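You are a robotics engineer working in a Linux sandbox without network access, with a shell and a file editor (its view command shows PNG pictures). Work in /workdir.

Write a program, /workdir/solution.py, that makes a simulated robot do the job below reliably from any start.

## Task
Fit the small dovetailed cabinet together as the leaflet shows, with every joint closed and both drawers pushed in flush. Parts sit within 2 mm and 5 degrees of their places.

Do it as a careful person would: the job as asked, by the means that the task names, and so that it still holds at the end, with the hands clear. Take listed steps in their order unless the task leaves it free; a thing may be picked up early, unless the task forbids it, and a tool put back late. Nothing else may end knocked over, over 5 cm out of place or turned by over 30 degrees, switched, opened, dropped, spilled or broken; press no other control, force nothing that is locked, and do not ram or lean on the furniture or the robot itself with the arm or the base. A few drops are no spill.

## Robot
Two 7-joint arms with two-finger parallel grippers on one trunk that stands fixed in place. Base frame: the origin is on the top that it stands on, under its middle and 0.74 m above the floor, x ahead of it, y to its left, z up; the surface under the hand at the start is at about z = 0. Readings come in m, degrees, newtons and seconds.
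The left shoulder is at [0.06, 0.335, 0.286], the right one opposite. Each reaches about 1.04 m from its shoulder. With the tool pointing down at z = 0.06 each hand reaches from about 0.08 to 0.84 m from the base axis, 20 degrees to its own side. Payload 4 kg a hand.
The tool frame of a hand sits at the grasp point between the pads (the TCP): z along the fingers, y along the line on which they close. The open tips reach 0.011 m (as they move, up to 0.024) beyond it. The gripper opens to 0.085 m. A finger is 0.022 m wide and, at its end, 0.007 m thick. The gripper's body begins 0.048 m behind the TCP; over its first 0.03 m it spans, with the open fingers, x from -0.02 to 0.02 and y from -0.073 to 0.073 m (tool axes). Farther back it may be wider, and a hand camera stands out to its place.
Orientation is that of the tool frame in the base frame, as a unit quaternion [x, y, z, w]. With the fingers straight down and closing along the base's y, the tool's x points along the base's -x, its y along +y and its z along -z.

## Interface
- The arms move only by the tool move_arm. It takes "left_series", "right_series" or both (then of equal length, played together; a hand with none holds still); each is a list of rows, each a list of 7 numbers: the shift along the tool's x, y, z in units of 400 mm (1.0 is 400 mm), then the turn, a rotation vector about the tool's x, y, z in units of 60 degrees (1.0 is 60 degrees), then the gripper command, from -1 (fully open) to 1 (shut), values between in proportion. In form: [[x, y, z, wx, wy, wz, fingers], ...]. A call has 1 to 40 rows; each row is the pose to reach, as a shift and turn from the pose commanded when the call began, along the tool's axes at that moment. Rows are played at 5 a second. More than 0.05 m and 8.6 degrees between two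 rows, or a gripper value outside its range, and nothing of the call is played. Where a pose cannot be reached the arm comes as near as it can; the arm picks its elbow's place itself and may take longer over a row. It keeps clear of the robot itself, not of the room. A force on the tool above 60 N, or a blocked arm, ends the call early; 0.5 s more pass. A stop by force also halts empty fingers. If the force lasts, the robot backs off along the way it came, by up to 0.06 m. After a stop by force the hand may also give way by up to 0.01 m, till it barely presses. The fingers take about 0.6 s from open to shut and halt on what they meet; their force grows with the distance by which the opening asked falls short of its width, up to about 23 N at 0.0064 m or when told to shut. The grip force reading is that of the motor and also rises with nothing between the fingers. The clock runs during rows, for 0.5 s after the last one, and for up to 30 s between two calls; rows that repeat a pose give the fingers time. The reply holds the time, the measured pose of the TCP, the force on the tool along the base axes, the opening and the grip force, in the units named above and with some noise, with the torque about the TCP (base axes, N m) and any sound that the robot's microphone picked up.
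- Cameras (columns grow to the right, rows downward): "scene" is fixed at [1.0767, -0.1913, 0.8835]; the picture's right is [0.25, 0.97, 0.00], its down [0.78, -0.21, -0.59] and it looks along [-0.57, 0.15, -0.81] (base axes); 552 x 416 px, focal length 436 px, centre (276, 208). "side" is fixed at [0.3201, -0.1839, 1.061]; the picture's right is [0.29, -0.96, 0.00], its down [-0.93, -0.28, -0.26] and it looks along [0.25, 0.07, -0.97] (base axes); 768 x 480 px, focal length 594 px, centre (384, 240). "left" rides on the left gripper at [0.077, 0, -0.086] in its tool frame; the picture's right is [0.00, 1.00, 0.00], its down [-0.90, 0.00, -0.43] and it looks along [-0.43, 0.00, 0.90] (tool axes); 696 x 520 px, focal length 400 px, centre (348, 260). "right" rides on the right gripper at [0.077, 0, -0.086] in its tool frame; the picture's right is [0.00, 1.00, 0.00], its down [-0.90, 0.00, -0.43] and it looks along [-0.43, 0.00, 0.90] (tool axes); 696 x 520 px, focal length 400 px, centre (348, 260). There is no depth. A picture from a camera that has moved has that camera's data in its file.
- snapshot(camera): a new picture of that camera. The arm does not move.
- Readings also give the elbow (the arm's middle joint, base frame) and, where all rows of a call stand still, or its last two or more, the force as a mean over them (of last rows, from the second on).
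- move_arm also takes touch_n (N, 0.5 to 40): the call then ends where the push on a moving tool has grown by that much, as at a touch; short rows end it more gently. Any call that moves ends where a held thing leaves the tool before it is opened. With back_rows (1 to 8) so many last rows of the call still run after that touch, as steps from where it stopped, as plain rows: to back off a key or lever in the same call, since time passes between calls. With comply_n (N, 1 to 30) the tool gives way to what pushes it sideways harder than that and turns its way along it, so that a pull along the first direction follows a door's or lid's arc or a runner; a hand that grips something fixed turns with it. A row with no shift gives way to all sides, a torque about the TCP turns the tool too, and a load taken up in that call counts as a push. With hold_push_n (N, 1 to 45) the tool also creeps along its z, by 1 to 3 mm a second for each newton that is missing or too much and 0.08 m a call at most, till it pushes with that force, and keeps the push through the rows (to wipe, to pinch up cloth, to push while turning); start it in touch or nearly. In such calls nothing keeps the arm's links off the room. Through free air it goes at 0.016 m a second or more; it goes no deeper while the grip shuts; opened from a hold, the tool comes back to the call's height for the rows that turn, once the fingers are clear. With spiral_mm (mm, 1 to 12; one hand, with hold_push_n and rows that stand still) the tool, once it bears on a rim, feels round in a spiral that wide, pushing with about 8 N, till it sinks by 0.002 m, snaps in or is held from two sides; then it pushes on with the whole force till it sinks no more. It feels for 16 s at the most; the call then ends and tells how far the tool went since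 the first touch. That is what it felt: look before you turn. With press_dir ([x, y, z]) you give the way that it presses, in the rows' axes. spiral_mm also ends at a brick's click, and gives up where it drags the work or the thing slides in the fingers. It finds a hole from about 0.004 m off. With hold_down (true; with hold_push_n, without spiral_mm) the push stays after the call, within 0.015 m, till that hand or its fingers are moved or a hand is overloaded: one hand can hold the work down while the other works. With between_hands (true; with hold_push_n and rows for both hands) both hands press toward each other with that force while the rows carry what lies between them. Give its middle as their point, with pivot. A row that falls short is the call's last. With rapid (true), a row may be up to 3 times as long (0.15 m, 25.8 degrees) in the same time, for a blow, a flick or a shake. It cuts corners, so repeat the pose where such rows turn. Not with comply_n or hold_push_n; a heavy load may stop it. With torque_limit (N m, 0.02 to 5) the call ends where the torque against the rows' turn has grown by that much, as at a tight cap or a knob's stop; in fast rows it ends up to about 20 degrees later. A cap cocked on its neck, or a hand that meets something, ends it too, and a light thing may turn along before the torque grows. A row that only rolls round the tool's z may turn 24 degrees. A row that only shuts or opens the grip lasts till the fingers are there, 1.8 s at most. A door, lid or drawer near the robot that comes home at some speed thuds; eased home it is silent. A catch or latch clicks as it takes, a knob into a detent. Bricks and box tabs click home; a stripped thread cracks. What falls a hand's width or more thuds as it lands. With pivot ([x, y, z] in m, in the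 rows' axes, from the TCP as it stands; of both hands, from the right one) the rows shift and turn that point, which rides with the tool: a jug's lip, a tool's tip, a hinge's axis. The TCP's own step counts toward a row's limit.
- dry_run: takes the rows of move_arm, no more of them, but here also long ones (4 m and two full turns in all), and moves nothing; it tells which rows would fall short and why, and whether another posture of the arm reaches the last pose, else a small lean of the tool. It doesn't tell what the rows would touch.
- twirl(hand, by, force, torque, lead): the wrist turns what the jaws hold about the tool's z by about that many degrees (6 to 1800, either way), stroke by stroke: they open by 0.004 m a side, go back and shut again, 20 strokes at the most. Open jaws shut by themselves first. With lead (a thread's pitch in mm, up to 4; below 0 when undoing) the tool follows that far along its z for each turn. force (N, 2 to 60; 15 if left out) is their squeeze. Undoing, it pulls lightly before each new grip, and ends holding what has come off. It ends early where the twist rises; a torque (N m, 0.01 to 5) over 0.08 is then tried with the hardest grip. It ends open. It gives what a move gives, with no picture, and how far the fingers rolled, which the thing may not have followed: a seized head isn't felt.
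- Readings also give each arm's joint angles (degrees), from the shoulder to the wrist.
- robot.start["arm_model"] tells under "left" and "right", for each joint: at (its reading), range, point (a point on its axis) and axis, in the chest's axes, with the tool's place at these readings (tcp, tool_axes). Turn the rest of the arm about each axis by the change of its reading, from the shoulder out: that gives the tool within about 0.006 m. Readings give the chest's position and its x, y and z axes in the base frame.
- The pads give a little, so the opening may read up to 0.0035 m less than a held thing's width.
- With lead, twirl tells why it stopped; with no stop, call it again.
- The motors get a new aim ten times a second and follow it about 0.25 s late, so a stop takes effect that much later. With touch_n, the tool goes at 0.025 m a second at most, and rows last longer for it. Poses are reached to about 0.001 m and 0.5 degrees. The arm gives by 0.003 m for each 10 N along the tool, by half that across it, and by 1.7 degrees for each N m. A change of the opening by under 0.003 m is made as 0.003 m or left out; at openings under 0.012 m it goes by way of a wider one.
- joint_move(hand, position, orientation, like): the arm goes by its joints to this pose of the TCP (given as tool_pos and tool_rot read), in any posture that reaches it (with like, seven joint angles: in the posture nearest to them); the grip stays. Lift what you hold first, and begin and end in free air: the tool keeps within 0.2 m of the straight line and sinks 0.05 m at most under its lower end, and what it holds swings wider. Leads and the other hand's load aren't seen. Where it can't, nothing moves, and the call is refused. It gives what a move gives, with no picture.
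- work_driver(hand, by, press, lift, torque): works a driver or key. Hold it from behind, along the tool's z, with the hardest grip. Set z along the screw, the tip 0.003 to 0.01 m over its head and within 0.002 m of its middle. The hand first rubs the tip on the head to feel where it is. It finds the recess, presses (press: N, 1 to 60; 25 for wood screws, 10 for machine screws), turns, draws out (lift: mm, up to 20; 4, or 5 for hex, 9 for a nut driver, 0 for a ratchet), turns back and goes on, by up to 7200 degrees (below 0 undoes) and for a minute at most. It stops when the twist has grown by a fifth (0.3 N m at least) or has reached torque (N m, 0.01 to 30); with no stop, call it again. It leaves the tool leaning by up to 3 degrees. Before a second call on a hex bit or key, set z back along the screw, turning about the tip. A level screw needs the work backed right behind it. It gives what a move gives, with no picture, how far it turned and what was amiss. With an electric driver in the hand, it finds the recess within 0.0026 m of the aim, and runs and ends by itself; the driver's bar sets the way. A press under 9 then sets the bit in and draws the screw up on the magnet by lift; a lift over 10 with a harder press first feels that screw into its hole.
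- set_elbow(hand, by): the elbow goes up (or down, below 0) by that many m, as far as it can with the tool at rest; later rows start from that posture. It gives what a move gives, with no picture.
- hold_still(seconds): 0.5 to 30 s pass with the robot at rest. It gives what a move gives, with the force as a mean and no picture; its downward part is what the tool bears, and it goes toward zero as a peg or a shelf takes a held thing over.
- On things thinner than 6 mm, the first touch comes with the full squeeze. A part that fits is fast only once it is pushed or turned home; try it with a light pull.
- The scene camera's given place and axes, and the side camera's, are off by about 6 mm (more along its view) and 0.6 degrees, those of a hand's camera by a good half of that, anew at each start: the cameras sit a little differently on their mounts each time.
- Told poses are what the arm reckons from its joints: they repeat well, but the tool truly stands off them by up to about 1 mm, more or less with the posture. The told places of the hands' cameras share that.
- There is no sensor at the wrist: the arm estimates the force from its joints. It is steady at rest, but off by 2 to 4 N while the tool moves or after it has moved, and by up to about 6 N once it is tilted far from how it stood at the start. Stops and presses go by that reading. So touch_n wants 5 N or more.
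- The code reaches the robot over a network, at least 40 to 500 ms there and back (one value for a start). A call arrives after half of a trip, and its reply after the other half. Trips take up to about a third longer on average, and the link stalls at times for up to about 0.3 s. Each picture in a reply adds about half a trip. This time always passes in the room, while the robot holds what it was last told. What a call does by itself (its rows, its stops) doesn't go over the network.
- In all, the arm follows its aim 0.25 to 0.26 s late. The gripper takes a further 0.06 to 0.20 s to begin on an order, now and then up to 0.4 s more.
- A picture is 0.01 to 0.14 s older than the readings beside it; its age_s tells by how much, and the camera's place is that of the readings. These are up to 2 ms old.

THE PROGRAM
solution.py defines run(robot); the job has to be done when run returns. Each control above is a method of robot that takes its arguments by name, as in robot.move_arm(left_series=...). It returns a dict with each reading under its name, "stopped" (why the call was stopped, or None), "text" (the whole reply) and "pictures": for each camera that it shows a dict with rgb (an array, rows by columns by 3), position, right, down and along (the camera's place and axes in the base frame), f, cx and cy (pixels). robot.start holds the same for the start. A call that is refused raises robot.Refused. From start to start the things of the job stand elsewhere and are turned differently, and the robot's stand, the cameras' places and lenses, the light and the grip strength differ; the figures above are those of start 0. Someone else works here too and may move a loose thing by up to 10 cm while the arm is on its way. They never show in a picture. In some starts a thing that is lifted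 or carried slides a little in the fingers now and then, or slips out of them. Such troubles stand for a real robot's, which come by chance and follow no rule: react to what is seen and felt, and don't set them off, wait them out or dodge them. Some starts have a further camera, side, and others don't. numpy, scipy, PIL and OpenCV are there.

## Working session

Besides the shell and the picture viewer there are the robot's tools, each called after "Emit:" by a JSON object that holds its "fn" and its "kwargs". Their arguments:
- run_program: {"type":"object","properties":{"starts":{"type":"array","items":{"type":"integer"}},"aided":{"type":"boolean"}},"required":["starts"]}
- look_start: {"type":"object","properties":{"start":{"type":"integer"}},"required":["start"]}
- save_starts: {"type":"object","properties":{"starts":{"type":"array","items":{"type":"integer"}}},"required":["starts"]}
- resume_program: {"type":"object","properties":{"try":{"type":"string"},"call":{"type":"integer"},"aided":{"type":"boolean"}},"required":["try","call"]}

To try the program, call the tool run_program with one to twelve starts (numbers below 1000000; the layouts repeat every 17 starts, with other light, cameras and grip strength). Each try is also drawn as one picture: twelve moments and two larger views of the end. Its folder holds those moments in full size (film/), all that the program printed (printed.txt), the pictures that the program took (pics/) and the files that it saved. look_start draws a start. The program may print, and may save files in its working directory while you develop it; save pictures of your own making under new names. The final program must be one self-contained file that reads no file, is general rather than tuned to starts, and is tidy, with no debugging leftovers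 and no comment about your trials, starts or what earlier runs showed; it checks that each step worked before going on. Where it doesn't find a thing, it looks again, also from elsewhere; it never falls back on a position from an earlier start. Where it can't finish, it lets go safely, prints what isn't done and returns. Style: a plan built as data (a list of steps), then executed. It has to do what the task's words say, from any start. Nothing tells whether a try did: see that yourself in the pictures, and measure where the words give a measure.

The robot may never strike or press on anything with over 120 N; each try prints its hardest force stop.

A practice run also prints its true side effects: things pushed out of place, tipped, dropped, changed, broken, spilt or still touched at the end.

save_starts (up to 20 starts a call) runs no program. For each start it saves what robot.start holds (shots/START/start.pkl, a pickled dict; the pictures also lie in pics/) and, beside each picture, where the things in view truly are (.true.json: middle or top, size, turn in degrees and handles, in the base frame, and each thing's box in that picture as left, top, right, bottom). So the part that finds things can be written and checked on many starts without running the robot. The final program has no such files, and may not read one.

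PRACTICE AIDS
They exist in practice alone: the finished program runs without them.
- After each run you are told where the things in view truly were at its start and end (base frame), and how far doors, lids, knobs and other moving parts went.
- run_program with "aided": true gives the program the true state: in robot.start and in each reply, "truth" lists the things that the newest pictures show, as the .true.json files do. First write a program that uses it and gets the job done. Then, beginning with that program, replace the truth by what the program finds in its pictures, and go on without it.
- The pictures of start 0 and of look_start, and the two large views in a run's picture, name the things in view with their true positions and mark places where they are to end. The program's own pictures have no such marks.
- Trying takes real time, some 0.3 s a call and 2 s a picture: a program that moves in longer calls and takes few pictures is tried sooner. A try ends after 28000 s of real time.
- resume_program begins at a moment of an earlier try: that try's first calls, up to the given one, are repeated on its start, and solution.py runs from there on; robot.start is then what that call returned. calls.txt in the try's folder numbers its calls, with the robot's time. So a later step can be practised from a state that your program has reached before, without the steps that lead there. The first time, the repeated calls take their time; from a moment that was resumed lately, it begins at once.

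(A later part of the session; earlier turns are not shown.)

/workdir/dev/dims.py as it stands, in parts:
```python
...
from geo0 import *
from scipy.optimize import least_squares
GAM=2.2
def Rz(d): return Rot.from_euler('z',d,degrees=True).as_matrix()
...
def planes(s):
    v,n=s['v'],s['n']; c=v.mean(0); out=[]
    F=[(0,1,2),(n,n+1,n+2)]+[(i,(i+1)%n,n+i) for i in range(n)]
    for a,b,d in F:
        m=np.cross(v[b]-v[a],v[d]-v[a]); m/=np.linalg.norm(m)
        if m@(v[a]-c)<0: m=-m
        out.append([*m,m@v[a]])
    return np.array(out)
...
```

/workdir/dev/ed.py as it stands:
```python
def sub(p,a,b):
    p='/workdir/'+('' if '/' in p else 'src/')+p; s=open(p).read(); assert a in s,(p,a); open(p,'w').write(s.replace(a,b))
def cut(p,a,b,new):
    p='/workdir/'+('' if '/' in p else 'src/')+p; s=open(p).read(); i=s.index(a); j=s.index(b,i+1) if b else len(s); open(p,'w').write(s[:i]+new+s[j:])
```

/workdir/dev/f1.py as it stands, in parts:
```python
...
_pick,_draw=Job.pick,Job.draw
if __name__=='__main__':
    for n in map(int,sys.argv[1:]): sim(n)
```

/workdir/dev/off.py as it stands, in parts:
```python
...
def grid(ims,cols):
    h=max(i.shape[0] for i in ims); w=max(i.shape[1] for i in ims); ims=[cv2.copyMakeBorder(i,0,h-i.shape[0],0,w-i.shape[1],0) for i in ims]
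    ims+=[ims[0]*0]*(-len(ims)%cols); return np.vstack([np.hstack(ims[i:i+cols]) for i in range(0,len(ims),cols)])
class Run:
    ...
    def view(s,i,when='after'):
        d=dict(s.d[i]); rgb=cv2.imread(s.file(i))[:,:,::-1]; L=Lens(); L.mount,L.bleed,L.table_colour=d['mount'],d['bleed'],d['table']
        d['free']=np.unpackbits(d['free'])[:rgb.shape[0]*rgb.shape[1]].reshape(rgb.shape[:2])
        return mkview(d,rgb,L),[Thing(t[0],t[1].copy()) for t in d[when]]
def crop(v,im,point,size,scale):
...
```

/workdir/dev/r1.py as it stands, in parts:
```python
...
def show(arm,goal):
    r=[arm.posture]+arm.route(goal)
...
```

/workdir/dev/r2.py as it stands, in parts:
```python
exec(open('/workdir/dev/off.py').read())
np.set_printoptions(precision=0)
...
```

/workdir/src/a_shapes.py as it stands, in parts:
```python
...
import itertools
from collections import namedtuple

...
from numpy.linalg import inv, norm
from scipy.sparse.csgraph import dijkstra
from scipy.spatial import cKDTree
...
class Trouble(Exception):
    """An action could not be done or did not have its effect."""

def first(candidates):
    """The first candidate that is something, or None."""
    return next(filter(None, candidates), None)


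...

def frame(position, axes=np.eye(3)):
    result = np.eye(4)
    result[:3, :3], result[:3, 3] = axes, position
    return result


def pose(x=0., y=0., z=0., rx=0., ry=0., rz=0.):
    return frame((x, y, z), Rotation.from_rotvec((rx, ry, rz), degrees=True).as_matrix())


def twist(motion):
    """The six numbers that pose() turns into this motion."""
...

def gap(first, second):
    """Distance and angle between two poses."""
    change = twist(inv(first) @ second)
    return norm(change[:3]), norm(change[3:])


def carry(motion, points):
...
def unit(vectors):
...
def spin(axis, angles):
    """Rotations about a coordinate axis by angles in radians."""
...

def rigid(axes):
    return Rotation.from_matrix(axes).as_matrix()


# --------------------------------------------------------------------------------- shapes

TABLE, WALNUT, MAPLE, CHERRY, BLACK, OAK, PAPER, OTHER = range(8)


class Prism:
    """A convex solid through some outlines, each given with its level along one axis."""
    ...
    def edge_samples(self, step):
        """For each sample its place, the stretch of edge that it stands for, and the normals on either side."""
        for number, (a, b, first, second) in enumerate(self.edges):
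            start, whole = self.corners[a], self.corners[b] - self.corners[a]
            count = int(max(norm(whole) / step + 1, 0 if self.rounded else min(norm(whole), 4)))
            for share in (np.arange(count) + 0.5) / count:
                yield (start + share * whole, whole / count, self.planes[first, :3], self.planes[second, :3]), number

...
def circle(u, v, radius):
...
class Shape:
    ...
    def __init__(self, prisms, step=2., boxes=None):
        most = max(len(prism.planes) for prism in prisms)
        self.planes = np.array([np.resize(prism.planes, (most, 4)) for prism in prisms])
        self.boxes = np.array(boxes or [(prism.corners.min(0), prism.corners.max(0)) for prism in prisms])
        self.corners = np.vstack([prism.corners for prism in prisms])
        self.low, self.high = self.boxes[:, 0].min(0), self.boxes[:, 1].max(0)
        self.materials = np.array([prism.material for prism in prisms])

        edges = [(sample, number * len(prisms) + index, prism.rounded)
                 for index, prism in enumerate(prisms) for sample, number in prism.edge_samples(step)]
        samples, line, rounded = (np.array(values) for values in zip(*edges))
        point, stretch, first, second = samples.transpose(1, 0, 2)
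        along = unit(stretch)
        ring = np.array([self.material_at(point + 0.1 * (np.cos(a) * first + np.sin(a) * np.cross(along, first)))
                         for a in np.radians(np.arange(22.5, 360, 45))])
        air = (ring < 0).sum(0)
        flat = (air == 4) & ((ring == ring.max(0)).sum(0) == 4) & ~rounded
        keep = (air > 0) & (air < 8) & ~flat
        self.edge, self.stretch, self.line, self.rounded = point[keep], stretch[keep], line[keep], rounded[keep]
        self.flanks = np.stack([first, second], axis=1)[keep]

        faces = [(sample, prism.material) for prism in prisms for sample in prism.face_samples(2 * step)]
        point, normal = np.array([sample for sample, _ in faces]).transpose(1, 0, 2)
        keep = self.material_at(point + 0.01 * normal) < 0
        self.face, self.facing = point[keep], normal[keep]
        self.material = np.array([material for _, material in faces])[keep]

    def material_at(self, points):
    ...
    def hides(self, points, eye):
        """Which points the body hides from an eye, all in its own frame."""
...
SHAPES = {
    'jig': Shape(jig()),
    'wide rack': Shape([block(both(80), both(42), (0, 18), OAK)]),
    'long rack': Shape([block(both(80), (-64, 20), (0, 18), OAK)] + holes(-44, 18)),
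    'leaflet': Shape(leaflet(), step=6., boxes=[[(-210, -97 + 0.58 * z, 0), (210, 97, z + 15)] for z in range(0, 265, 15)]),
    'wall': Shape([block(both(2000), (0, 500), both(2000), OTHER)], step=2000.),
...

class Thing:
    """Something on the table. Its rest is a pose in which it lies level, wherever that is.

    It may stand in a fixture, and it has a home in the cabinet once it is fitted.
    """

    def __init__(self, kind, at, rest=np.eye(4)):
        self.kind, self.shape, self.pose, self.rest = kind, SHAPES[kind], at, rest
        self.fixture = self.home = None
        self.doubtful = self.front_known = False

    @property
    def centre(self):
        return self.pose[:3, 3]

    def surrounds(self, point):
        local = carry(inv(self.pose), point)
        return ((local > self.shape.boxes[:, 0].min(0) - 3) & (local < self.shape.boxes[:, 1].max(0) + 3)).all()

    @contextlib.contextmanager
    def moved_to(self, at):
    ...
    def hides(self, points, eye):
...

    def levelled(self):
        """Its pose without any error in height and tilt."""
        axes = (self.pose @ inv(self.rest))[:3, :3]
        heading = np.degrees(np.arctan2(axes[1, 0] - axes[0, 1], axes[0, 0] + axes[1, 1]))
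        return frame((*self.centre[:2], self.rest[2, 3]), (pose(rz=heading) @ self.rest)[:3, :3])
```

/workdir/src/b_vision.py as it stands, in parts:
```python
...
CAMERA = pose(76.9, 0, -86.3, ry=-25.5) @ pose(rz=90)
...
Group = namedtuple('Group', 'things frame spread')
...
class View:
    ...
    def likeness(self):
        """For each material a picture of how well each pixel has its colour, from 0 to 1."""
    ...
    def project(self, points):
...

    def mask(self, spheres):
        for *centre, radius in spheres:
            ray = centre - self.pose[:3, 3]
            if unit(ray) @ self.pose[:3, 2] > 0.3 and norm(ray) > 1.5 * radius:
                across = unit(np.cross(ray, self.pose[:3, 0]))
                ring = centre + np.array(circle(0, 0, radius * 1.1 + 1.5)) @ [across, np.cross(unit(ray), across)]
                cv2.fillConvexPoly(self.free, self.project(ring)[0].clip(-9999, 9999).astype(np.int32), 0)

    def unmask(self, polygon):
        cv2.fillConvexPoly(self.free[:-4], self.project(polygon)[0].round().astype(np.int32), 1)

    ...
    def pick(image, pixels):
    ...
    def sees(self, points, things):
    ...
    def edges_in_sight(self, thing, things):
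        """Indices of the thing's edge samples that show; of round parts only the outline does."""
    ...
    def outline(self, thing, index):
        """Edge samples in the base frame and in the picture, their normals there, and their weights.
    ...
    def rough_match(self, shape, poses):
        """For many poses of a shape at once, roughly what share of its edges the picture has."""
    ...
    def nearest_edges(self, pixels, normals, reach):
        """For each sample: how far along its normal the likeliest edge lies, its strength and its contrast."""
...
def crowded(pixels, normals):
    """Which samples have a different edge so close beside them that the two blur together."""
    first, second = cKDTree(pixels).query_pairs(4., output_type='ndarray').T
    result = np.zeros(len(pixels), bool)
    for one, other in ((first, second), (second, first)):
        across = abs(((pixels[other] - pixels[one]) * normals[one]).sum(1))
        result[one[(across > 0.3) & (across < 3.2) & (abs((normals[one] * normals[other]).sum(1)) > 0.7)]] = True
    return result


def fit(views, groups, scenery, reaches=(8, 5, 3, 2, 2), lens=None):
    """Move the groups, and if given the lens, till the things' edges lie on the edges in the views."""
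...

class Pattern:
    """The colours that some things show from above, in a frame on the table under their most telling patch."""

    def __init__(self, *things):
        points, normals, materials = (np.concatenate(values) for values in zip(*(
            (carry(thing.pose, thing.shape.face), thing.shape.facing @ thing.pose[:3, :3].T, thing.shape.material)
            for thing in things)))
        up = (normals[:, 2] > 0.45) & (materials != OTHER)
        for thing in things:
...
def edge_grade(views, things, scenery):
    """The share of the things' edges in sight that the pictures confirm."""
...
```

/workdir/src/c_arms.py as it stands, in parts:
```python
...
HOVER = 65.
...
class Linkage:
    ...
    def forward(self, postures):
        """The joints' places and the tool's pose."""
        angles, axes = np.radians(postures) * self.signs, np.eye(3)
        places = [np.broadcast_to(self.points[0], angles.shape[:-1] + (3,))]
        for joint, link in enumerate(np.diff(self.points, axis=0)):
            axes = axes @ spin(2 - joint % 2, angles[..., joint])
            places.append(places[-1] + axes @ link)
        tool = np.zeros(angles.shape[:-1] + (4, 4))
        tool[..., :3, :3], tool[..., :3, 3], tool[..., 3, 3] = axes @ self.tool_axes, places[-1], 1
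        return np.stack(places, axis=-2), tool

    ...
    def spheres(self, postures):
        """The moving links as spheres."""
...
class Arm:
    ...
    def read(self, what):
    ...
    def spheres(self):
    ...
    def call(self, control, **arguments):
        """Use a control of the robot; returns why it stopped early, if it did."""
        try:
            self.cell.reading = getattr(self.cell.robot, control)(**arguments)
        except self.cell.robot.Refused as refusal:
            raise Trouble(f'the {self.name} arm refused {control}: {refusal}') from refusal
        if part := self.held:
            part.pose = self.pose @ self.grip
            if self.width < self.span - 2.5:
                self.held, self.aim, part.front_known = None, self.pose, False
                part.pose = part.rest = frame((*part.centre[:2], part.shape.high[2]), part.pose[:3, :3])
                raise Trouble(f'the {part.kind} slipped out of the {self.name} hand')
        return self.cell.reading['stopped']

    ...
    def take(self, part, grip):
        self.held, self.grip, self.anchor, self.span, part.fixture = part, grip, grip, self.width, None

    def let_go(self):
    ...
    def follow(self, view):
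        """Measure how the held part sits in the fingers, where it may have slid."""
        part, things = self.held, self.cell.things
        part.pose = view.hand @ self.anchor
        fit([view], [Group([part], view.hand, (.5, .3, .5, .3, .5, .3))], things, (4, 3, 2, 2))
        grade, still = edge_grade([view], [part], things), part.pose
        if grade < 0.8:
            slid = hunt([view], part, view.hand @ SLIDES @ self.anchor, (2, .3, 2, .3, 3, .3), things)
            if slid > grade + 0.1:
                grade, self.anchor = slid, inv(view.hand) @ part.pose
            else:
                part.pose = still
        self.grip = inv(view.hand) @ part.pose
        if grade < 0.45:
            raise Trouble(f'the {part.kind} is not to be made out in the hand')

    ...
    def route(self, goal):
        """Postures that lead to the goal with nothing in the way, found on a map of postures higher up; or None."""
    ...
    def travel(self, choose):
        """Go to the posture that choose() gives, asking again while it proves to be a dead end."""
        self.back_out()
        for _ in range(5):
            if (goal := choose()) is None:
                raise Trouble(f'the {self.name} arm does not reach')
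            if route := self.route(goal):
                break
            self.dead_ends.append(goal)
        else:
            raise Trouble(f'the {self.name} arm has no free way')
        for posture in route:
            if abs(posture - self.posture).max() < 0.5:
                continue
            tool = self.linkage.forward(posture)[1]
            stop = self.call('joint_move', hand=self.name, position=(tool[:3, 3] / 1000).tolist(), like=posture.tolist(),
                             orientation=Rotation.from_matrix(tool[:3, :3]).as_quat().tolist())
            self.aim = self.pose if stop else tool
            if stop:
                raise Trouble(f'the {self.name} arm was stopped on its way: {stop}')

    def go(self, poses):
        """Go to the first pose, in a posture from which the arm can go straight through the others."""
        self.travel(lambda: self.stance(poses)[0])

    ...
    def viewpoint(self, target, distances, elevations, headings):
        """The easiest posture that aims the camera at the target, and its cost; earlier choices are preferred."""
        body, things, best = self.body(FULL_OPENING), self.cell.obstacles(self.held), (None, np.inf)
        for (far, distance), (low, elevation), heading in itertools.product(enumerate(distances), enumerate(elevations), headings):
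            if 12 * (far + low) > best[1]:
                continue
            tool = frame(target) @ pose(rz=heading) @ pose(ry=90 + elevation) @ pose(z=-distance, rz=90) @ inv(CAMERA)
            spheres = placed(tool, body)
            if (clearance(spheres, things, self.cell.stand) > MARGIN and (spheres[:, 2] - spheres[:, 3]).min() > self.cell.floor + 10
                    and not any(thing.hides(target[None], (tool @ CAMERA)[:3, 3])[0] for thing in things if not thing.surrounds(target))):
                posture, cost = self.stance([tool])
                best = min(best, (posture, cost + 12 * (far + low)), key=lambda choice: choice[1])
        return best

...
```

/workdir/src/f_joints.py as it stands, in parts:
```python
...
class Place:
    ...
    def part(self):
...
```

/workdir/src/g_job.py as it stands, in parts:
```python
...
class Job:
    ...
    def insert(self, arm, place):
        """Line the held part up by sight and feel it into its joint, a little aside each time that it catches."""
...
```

View /workdir/pics/v.png

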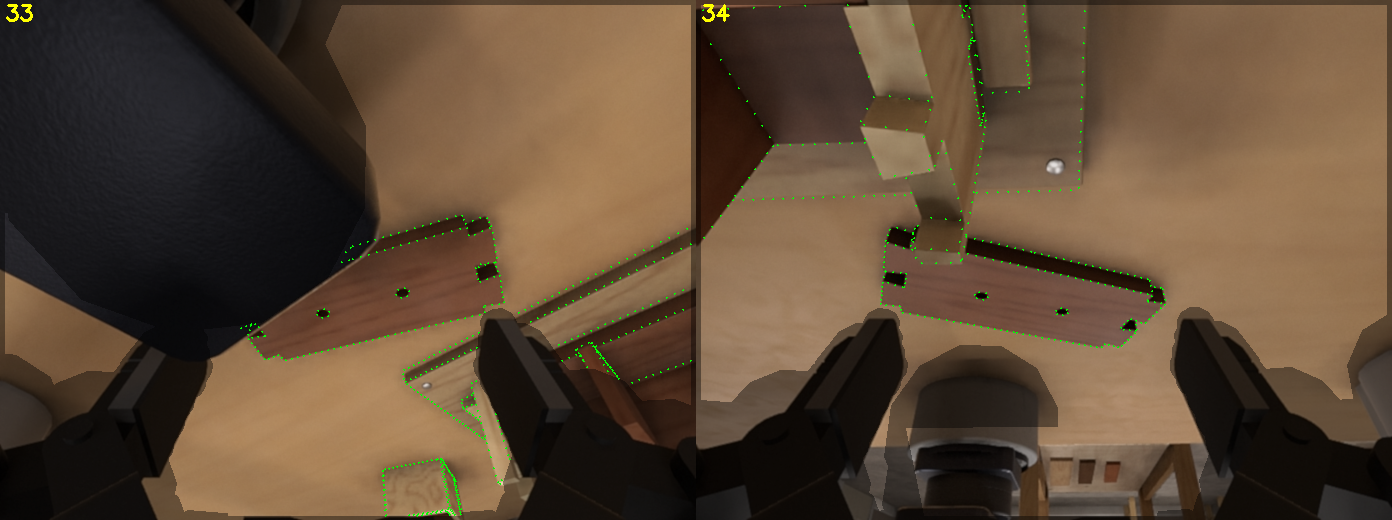

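```bash
cd /workdir; grep -n -B6 "made out" runs/013_start35/log.txt | cut -c1-170; cat > dev/v3.py <<'EOF'
exec(open('/workdir/dev/off.py').read())
def drawc(v,t,th,scale):
    im=cv2.resize((v.rgb[:,:,::-1]*255*np.where(v.free,1,.6)[...,None]).astype(np.uint8),None,fx=scale,fy=scale,interpolation=cv2.INTER_CUBIC)
    i=v.edges_in_sight(t,th); _,px,n,w=v.outline(t,i); o,s,_=v.nearest_edges(px,n,2); g=((s-3)/6).clip(0,1)*np.exp(-(o/1.2)**2)
    for u,k,ss in zip(px,g,s): cv2.circle(im,tuple(np.round(((u+.5)*scale-.5)*16).astype(int).tolist()),20,(0,255,0) if k>.5 else (0,0,255) if ss>6 else (255,80,0),-1,cv2.LINE_AA,4)
    return im
if __name__=='__main__':
  ims=[]
  for a in sys.argv[3:]:
    r,i=a.split(':'); v,th=Run(r).view(int(i)); t=min([t for t in th if t.kind==sys.argv[1]],key=lambda t:norm(t.centre-v.hand[:3,3])); sc=float(sys.argv[2])
    im=crop(v,drawc(v,t,th,sc),t.centre,(700,620),sc).copy(); cv2.putText(im,'%s %.2f'%(a,edge_grade([v],[t],th)),(5,20),0,.6,(0,255,255),2); ims.append(im)
  cv2.imwrite('/workdir/pics/v.png',grid(ims,2))
EOF
n=$(grep -B3 "made out" runs/013_start35/log.txt | grep look | awk '{print $4}'); python3 dev/v3.py drawer 2.2 013_start35:$n 013_start41:70 013_start41:69 013_start41:68
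```

```text
472-     hunt 0.47 [ 0.18 -0.05 -0.14]
473-     observe rel [-32.89 -59.27  23.45   5.98  -0.2   -0.06] grip [-18.68  -0.68  24.13] jig [195.85 -31.44  -0.41   0.22   0.06 -89.78] grade 0.47 0.55
474-     lag -0.1
475-  #329 l move_ {'touch_n': 9} [118.3  -1.8  60.7] F [-0.7  0.6  0.5] w 55.6 t 638  
476-  #330 l look 86 [ 0.14  0.4  -0.03]
477-     hunt 0.44 [ 0.3   0.09 -0.38]
478:Trying again: the drawer is not to be made out in the hand.
```

View /workdir/pics/v.png

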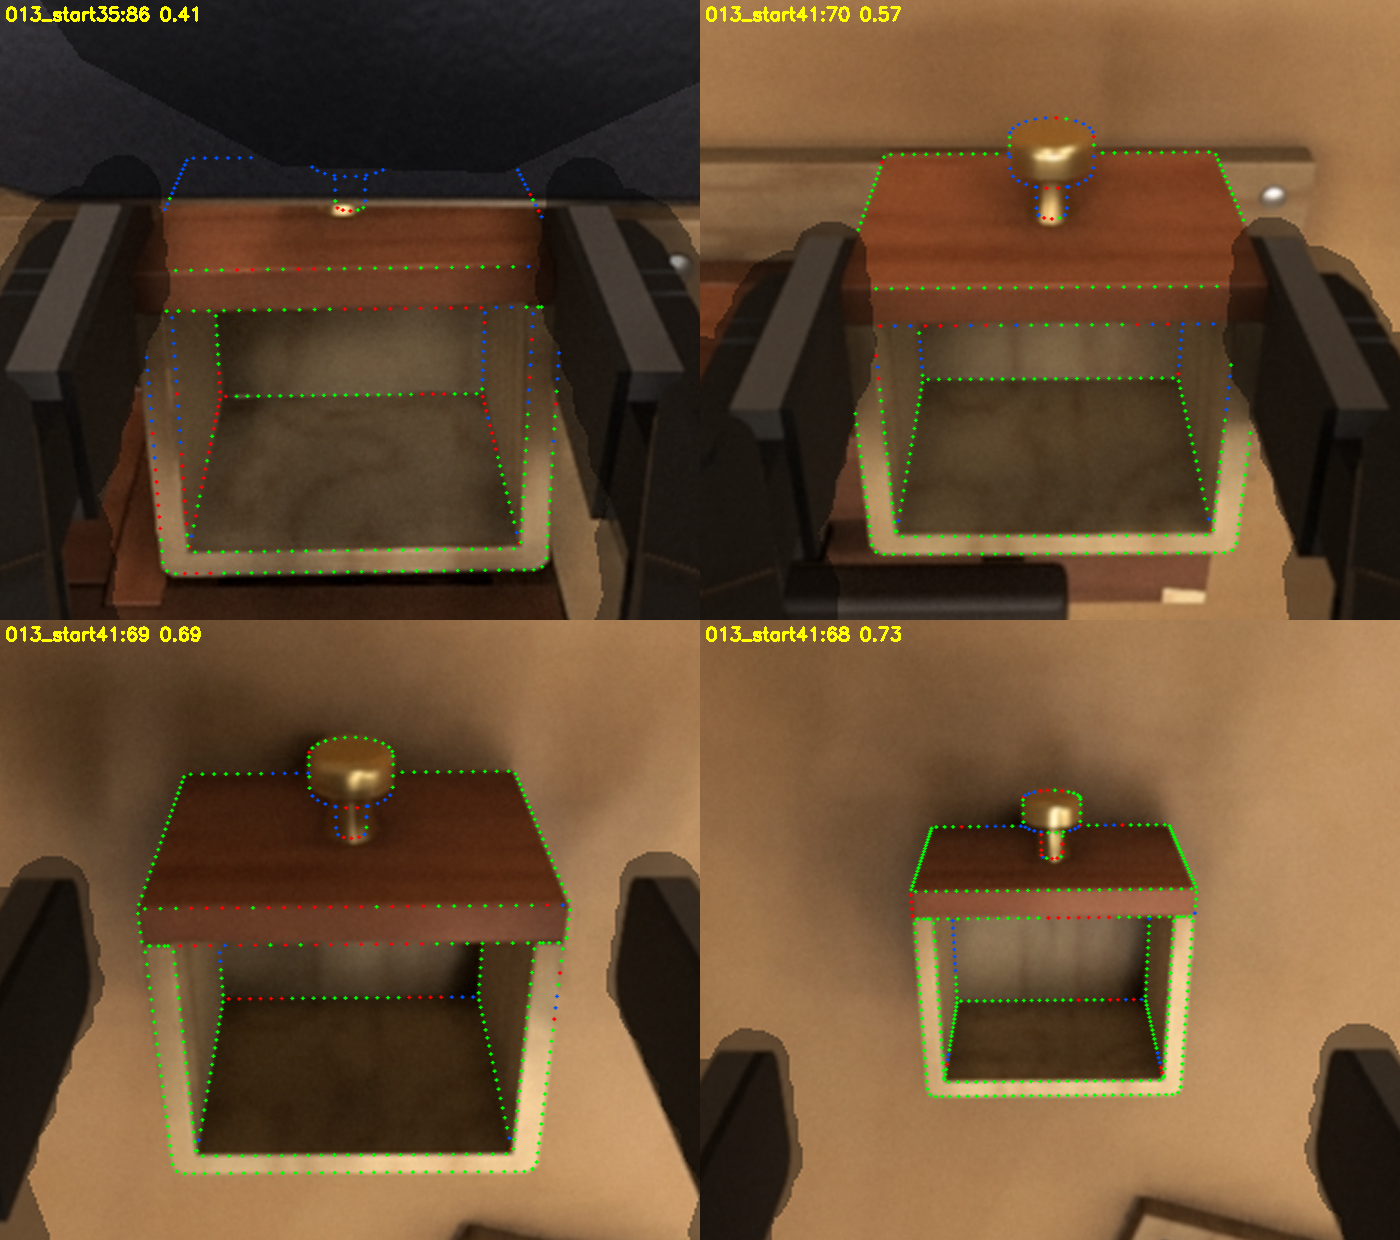

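```bash
cd /workdir; cp -r src /tmp/src_v4; cat > /tmp/e1.py <<'EOF'
exec(open('/workdir/dev/ed.py').read())
A='a_shapes.py'; B='b_vision.py'; C='c_arms.py'
sub(A,'from collections import namedtuple','from collections import Counter, namedtuple')
sub(A,'from scipy.sparse.csgraph','from scipy.optimize import least_squares\nfrom scipy.sparse.csgraph')
sub(A,'''def first(candidates):''','''class Refusal(Trouble):
    """The robot would not begin a move."""


def first(candidates):''')
cut(A,'def frame(position','def pose(','''def frame(position, axes=np.eye(3)):
    result = np.zeros(np.broadcast_shapes(np.shape(position)[:-1], np.shape(axes)[:-2]) + (4, 4))
    result[..., :3, :3], result[..., :3, 3], result[..., 3, 3] = axes, position, 1
    return result


''')
sub(A,'''def gap(first, second):
    """Distance and angle between two poses."""
    change = twist(inv(first) @ second)''','''def gap(one, other):
    """Distance and angle between two poses."""
    change = twist(inv(one) @ other)''')
sub(A,'''def rigid(axes):
    return Rotation.from_matrix(axes).as_matrix()
''','''def rigid(axes):
    return Rotation.from_matrix(axes).as_matrix()


def heading_of(direction):
    return np.degrees(np.arctan2(direction[1], direction[0]))


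HALF_TURNS = [pose(), pose(rz=180), pose(rx=180), pose(ry=180)]
''')
sub(A,'for number, (a, b, first, second) in enumerate(self.edges):','for number, (a, b, one, other) in enumerate(self.edges):')
sub(A,'self.planes[first, :3], self.planes[second, :3])','self.planes[one, :3], self.planes[other, :3])')
sub(A,'point, stretch, first, second = samples','point, stretch, one, other = samples')
sub(A,'(np.cos(a) * first + np.sin(a) * np.cross(along, first))','(np.cos(a) * one + np.sin(a) * np.cross(along, one))')
sub(A,'np.stack([first, second], axis=1)','np.stack([one, other], axis=1)')
cut(A,'class Thing:','    @property\n    def centre','''Mouth = namedtuple('Mouth', 'frame size beside')
Mouth.__doc__ = """Where a groove comes out of a face: a frame with z outward, a patch's half size, and where wood lies beside it."""

MOUTHS = {
    'top': [Mouth(pose(y=-30, z=-3.2, rx=90), (2.5, 0.4), ((-10, 0), (10, 0)))],
    'side': [Mouth(pose(ry=turn) @ pose(s * 3, 21.6, 19.9), (0.9, 1), ((-s * 5.5, 0), (0, -6))) for s, turn in ((-1, 0), (1, 180))],
}


class Thing:
    """Something on the table. Its rest is a pose in which it lies level, wherever that is, or None if it lies askew.

    It may stand in a fixture, and it has a home in the cabinet once it is fitted. A doubtful thing may have been moved,
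    a lost one has been, and of one that is not oriented it is not known yet which way its groove runs.
    """

    def __init__(self, kind, at, rest=np.eye(4)):
        self.kind, self.shape, self.pose, self.rest = kind, SHAPES[kind], at, rest
        self.fixture = self.home = self.origin = None
        self.doubtful, self.lost, self.oriented = False, False, kind not in MOUTHS

    def lose(self):
        self.doubtful, self.lost, self.oriented = True, True, self.kind not in MOUTHS
        self.rest = self.fixture = self.home = None

''')
sub(A,'''    def levelled(self):
        """Its pose without any error in height and tilt."""
''','''    def overlap(self, others):
        """The share of its surface that would lie inside other things or under the table."""
        points = carry(self.pose, self.shape.face - 1.5 * self.shape.facing)[::3]
        inside = points[:, 2] < -1
        for other in others:
            inside |= other.shape.material_at(carry(inv(other.pose), points)) >= 0
        return inside.mean()

    def levelled(self):
        """Its pose without any error in height and tilt."""
        if self.rest is None:
            return self.pose
''')
# vision
cut(B,'    def mask(self','    def unmask','''    def rays(self, columns, rows):
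        return unit(np.c_[(np.c_[columns, rows] - self.middle) / self.focal, np.ones(len(rows))]) @ self.pose[:3, :3].T

    def mask(self, spheres):
        centres, radii = spheres[:, :3] - self.pose[:3, 3], spheres[:, 3] * 1.1 + 1.5
        outside = norm(centres, axis=1) > radii
        tangents = np.sqrt(np.square(centres[outside]).sum(1) - radii[outside] ** 2)
        rows, columns = np.mgrid[1:self.free.shape[0] + 1:3, 1:self.free.shape[1] + 1:3]
        covered = (self.rays(columns.ravel(), rows.ravel()) @ centres[outside].T > tangents).any(1).reshape(rows.shape)
        self.free[covered.repeat(3, 0).repeat(3, 1)[:self.free.shape[0], :self.free.shape[1]]] = 0

''')
sub(B,'''    first, second = cKDTree(pixels).query_pairs(4., output_type='ndarray').T
    result = np.zeros(len(pixels), bool)
    for one, other in ((first, second), (second, first)):''','''    pairs = cKDTree(pixels).query_pairs(4., output_type='ndarray').T
    result = np.zeros(len(pixels), bool)
    for one, other in (pairs, pairs[::-1]):''')
cut(B,'class Pattern:',None,'''def reconcile(views, sightings, things, lens):
    """Set the lens and move the things over the table so that each view shows their corners at the sighted pixels."""
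    corners, centre = carry(things[0].pose, things[0].shape.corners), frame(things[0].centre)

    def motion(values):
        return centre @ pose(*values[6:8], rz=values[8]) @ inv(centre)

    def misses(values):
        lens.mount, moved = pose(*values[:6]), carry(motion(values), corners)
        return np.concatenate([values / (6, 6, 8, .6, .6, .6, 10, 10, 3)]
                              + [(view.project(moved)[0] - pixels).ravel() / 4 for view, pixels in zip(views, sightings)])

    best = least_squares(misses, np.zeros(9)).x
    lens.mount = pose(*best[:6])
    for thing in things:
        thing.pose = motion(best) @ thing.pose


def placings(places):
    """Poses from rows of x, y, z, two tilts and a heading."""
    angles = np.radians(places[..., 3:])
    return frame(places[..., :3], spin(2, angles[..., 2]) @ spin(0, angles[..., 0]) @ spin(1, angles[..., 1]))


class Pattern:
    """The colours that some things show from above, in a level frame at their most telling patch."""

    def __init__(self, *things):
        points, normals, materials = (np.concatenate(values) for values in zip(*(
            (carry(thing.pose, thing.shape.face), thing.shape.facing @ thing.pose[:3, :3].T, thing.shape.material)
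            for thing in things)))
        up = (normals[:, 2] > 0.45) & (materials != OTHER)
        for thing in things:
            up[up] = ~thing.hides(points[up], 5000 * Z)
        points, normals, materials = points[up], normals[up], materials[up]
        self.key = next(material for material in (PAPER, WALNUT, CHERRY, BLACK, MAPLE) if material in materials)
        patch, slope = points[materials == self.key], unit(normals[materials == self.key].mean(0))
        anchor = patch[norm(patch - patch.mean(0), axis=1).argmin()]
        self.height, self.size = anchor[2], np.sqrt(np.linalg.eigvalsh(np.cov(patch.T)).clip(1, None))[1:]
        random, count = np.random.default_rng(0), int(50 + self.size[0])
        around = patch[random.integers(len(patch), size=5000)] + random.normal(0, 4 + self.size[0] / 8, (5000, 3))
        around -= np.outer((around - anchor) @ slope, slope)
        self.border = around[cKDTree(patch).query(around)[0] > 5 + self.size[0] / 15][:count] - anchor
        self.patches = [(material, random.permutation(points[materials == material])[:count] - anchor)
                        for material in set(materials.tolist())]
        self.things, self.offset = things, frame(-anchor)

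    def match(self, views, places):
        """How well the pictures have the pattern at each place, from 0 to 1."""
        poses, score = placings(places), 1
        for material, points in self.patches + [(None, self.border)]:
            points, agreed, shown = carry(poses, points), 0, 0
            for view in views:
                pixels = view.project(points)[0]
                alike = view.pick(view.likeness[self.key if material is None else material], pixels)
                free = view.pick(view.free, pixels)
                agreed, shown = agreed + free * (1 - alike if material is None else alike), shown + free
            share = np.where(shown, agreed / np.maximum(shown, 1), 0.03).sum(1) / np.where(shown, 1, 0.2).sum(1)
            score = score * share ** (1 if material in (None, self.key) else 0.5)
        return score

    def seeds(self, view, scenery, pitch, lift):
        """Points so far over the pattern's height where the picture has its telling colour."""
        rays = view.rays(*np.nonzero((view.likeness[self.key] > 0.35) & (view.free > 0))[::-1])
        rays = rays[rays[:, 2] < -0.28]
        points = view.pose[:3, 3] + rays * ((self.height + lift - view.pose[2, 3]) / rays[:, 2:])
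        points = points[np.unique(np.round(points[:, :2] / pitch), axis=0, return_index=True)[1]]
        return points[view.sees(points, scenery) & (norm(points, axis=1) < 1150)]

    def guesses(self, views, scenery, askew=False, count=5):
        """The things as they would stand at the best few distinct places: flat on the table, or else askew."""
        random, pitch = np.random.default_rng(0), max(2.5, self.size[0] / 4)
        seeds = np.vstack([self.seeds(view, scenery, pitch, lift) for view in views for lift in range(0, 1 + 72 * askew, 6)])
        for view in views if askew else ():
            seeds = seeds[view.pick(view.likeness[self.key] * view.free, view.project(seeds)[0]) > 0.2]
            seeds = seeds[view.sees(seeds - 3 * Z, scenery)]
        seeds = random.permutation(seeds)[:2000]
        headings = np.arange(0, 360, 15) + random.uniform(0, 15, (len(seeds), 1))
        places = np.c_[np.repeat(seeds, 24, axis=0), random.normal(0, 16 * askew, (headings.size, 2)), headings.ravel()]
        scores, scatter = self.match(views, places), (pitch, pitch, pitch * askew, 8 * askew, 8 * askew, 7)
        for _ in range(count):
            if scores.max(initial=0) < 0.05:
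                return
            best = places[scores.argmax()]
            scores[(norm((places - best)[:, :3], axis=1) < 3 * pitch + self.size[1] / 2)
                   & (np.cos(np.radians(places[:, 5] - best[5])) > 0.8)] = 0
            for scale in np.repeat((1.5, 1, 0.6, 0.35, 0.2), 1 + askew):
                tries = best + scale * random.normal(0, scatter, (200, 6))
                best = tries[self.match(views, tries).argsort()[-8:]].mean(0)
            yield [Thing(thing.kind, placings(best) @ self.offset @ thing.pose, None if askew else thing.pose) for thing in self.things]


def edge_evidence(views, things, scenery):
    """How many of the things' edges the pictures confirm, and how many are in sight."""
    blockers, confirmed, shown = list(dict.fromkeys(things + scenery)), 0, 0.5
    for view, thing in itertools.product(views, things):
        if len(index := view.edges_in_sight(thing, blockers)):
            _, pixels, normals, weights = view.outline(thing, index)
            offsets, strength, _ = view.nearest_edges(pixels, normals, 2)
            confirmed += weights @ (((strength - 3) / 6).clip(0, 1) * np.exp(-(offsets / 1.2) ** 2))
            shown += weights.sum()
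    return confirmed, shown


def edge_grade(views, things, scenery):
    return np.divide(*edge_evidence(views, things, scenery))


def hunt(views, thing, poses, spread, scenery, count=8):
    """Put the thing at the one of many poses that the views confirm best once it is fitted; returns that grade.

    Of poses that look alike, the one nearest to where the thing was wins.
    """
    def remoteness(at):
        return 0.004 * norm(carry(at, landmarks) - was, axis=-1).mean(-1)

    landmarks = np.array([thing.shape.low, thing.shape.high, thing.shape.low * (1, -1, 1)])
    was = carry(thing.pose, landmarks)
    scores = np.concatenate([sum(view.rough_match(thing.shape, batch) for view in views)
                             for batch in np.array_split(poses, len(poses) // 1000 + 1)]) - remoteness(poses)
    corners, found = carry(poses, landmarks), []
    for _ in range(count):
        best = scores.argmax()
        scores[abs(corners - corners[best]).max((1, 2)) < 3] = -np.inf
        thing.pose = poses[best]
        fit(views, [Group([thing], frame(thing.centre, views[0].hand[:3, :3]), spread)], scenery)
        found.append((edge_grade(views, [thing], scenery), thing.pose))
    grade, thing.pose = max(found, key=lambda entry: entry[0] - remoteness(entry[1]))
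    return grade


def tilt_to_fit(views, thing, grade, scenery):
    """Let a thing lie askew if the views confirm that clearly better than its grade so far; returns the grade then."""
    level = thing.pose
    fit(views, [Group([thing], frame(thing.centre), (4, 4, 3, 8, 8, 5))], scenery, (8, 5, 3, 2, 2))
    if (askew := edge_grade(views, [thing], scenery)) > grade + 0.1:
        thing.rest = None
        return askew
    thing.pose = level
    return grade


def mouth_contrast(view, at, mouth, scenery):
    """How much a groove's mouth at this pose differs in colour from the wood beside it, or None if that does not show."""
    patch, colours = np.array(list(itertools.product((-1, 0, 1), repeat=2))) * mouth.size, []
    if unit(view.pose[:3, 3] - at[:3, 3]) @ at[:3, 2] < 0.45:
        return None
    for middle in ((0, 0), *mouth.beside):
        points = carry(at, np.insert(patch + middle, 2, 0, axis=1))
        if not view.sees(points + 0.3 * at[:3, 2], scenery).all():
            return None
        pixels = view.project(points)[0][None].astype(np.float32)
        colours.append(np.log(cv2.remap(view.light, pixels, None, cv2.INTER_LINEAR).mean((0, 1)) ** (1 / 2.2) + 0.01))
    return abs(np.array(colours[1:]) - colours[0]).max(1).min()


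def colour_grade(views, things, scenery):
    """How well the things' upward faces have their colours, and how much of what is around them is table."""
    blockers, own, around = list(dict.fromkeys(things + scenery)), [], []
    ring = things[0].centre * (1, 1, 0) + np.insert(circle(0, 0, norm(things[0].shape.high) + 15), 2, 0, axis=1)
    for view in views:
        alike = view.likeness.transpose(1, 2, 0)
        around += list(view.pick(alike, view.project(ring[view.sees(ring, blockers)])[0])[:, [TABLE, OAK]].max(1))
        for thing in things:
            up = (thing.shape.facing @ thing.pose[2, :3] > 0.45) & (thing.shape.material != OTHER)
            points = carry(thing.pose, thing.shape.face[up])
            seen = view.sees(points, blockers)
            own += list(view.pick(alike, view.project(points[seen])[0])[np.arange(seen.sum()), thing.shape.material[up][seen]])
    return (sum(own) + 1) / (len(own) + 2), (sum(around) + 0.5) / (len(around) + 1)


Find = namedtuple('Find', 'support grade things')
Find.__doc__ = """Things as pictures seem to show them: by how many more edges speak for it than against, and by what share."""


def finds(patterns, views, scenery, askew=False, spread=(8, 8, 4, .5, .5, 5)):
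    """Each way in which one of the patterns might be in the views."""
    def judged(things):
        (confirmed, shown), (own, around) = edge_evidence(views, things, scenery), colour_grade(views, things, scenery)
        confirmed *= min(1, own / 0.7) ** 0.5 * min(1, around / 0.4) * (things[0].overlap(scenery) < 0.35)
        return Find(confirmed - 0.4 * shown, confirmed / shown, [copy.copy(thing) for thing in things])

    shakes = placings(np.random.default_rng(0).normal(0, (2.5, 2.5, 2.5, 5, 5, 5), (2000, 6)))
    for pattern in patterns:
        for things in pattern.guesses(views, scenery, askew):
            if askew:
                hunt(views, things[0], things[0].pose @ shakes, (3, 3, 3, 5, 5, 5), scenery, count=2)
                yield judged(things)
            elif not any(other.surrounds(things[0].centre) for other in scenery):
                for reaches in ((4, 3, 2), (14, 10, 6, 3, 2)):
                    fit(views, [Group(things, frame(things[0].centre), spread)], scenery, reaches)
                    yield judged(things)


def best_of(candidates, least=0.6):
    """The things of the best supported find that has at least this grade, or None."""
    best = max((find for find in candidates if find.grade > least), key=lambda find: find.support, default=None)
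    return best and best.things


''')
# arms
sub(C,'''        tool = np.zeros(angles.shape[:-1] + (4, 4))
        tool[..., :3, :3], tool[..., :3, 3], tool[..., 3, 3] = axes @ self.tool_axes, places[-1], 1
        return np.stack(places, axis=-2), tool''','''        return np.stack(places, axis=-2), frame(places[-1], axes @ self.tool_axes)''')
sub(C,"raise Trouble(f'the {self.name} arm refused","raise Refusal(f'the {self.name} arm refused")
sub(C,'''                self.held, self.aim, part.front_known = None, self.pose, False
                part.pose = part.rest = frame((*part.centre[:2], part.shape.high[2]), part.pose[:3, :3])
''','''                self.held, self.aim, self.trail = None, self.pose, self.trail or [pose(z=HOVER) @ self.pose]
                part.pose = frame((*part.centre[:2], 15), part.pose[:3, :3])
                part.lose()
''')
sub(C,'''        self.held, self.grip, self.anchor, self.span, part.fixture = part, grip, grip, self.width, None
''','''        self.held, self.grip, self.anchor, self.span = part, grip, grip, self.width
        part.rest = part.fixture = None
''')
sub(C,'if grade < 0.45:','if grade < 0.38:')
cut(C,'        for posture in route:','    def go(self','''        for start, end in zip([self.posture] + route, route):
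            if abs(end - start).max() > 0.5:
                self.swing(start, end)

    def swing(self, start, end):
        """Move by the joints; a way that is long, or that the arm will not go at once, is gone in two halves."""
        way, tool = abs(end - start).max(), self.linkage.forward(end)[1]
        if way < 100:
            with contextlib.suppress(Refusal):
                stop = self.call('joint_move', hand=self.name, position=(tool[:3, 3] / 1000).tolist(), like=end.tolist(),
                                 orientation=Rotation.from_matrix(tool[:3, :3]).as_quat().tolist())
                self.aim = self.pose if stop else tool
                if stop:
                    raise Trouble(f'the {self.name} arm was stopped on its way: {stop}')
                return
        if way < 6:
            raise Trouble(f'the {self.name} arm will not go on')
        self.swing(start, (start + end) / 2)
        self.swing((start + end) / 2, end)

''')
cut(C,'''            if route := self.route(goal):''','    def swing','''            self.dead_ends.append(goal)
            if route := self.route(goal):
                break
        else:
            raise Trouble(f'the {self.name} arm has no free way')
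        for start, end in zip([self.posture] + route, route):
            if abs(end - start).max() > 0.5:
                self.swing(start, end)
        self.dead_ends.pop()

''')
sub(C,'''                    and not any(thing.hides(target[None], (tool @ CAMERA)[:3, 3])[0] for thing in things if not thing.surrounds(target))):''','''                    and self.cell.in_sight(target, tool)):''')
EOF
python3 /tmp/e1.py; grep -n "def travel" -A22 src/c_arms.py
```

```text
306:    def travel(self, choose):
307-        """Go to the posture that choose() gives, asking again while it proves to be a dead end."""
308-        self.back_out()
309-        for _ in range(5):
310-            if (goal := choose()) is None:
311-                raise Trouble(f'the {self.name} arm does not reach')
312-            self.dead_ends.append(goal)
313-            if route := self.route(goal):
314-                break
315-        else:
316-            raise Trouble(f'the {self.name} arm has no free way')
317-        for start, end in zip([self.posture] + route, route):
318-            if abs(end - start).max() > 0.5:
319-                self.swing(start, end)
320-        self.dead_ends.pop()
321-
322-    def swing(self, start, end):
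323-        """Move by the joints; a way that is long, or that the arm will not go at once, is gone in two halves."""
324-        way, tool = abs(end - start).max(), self.linkage.forward(end)[1]
325-        if way < 100:
326-            with contextlib.suppress(Refusal):
327-                stop = self.call('joint_move', hand=self.name, position=(tool[:3, 3] / 1000).tolist(), like=end.tolist(),
328-                                 orientation=Rotation.from_matrix(tool[:3, :3]).as_quat().tolist())
```

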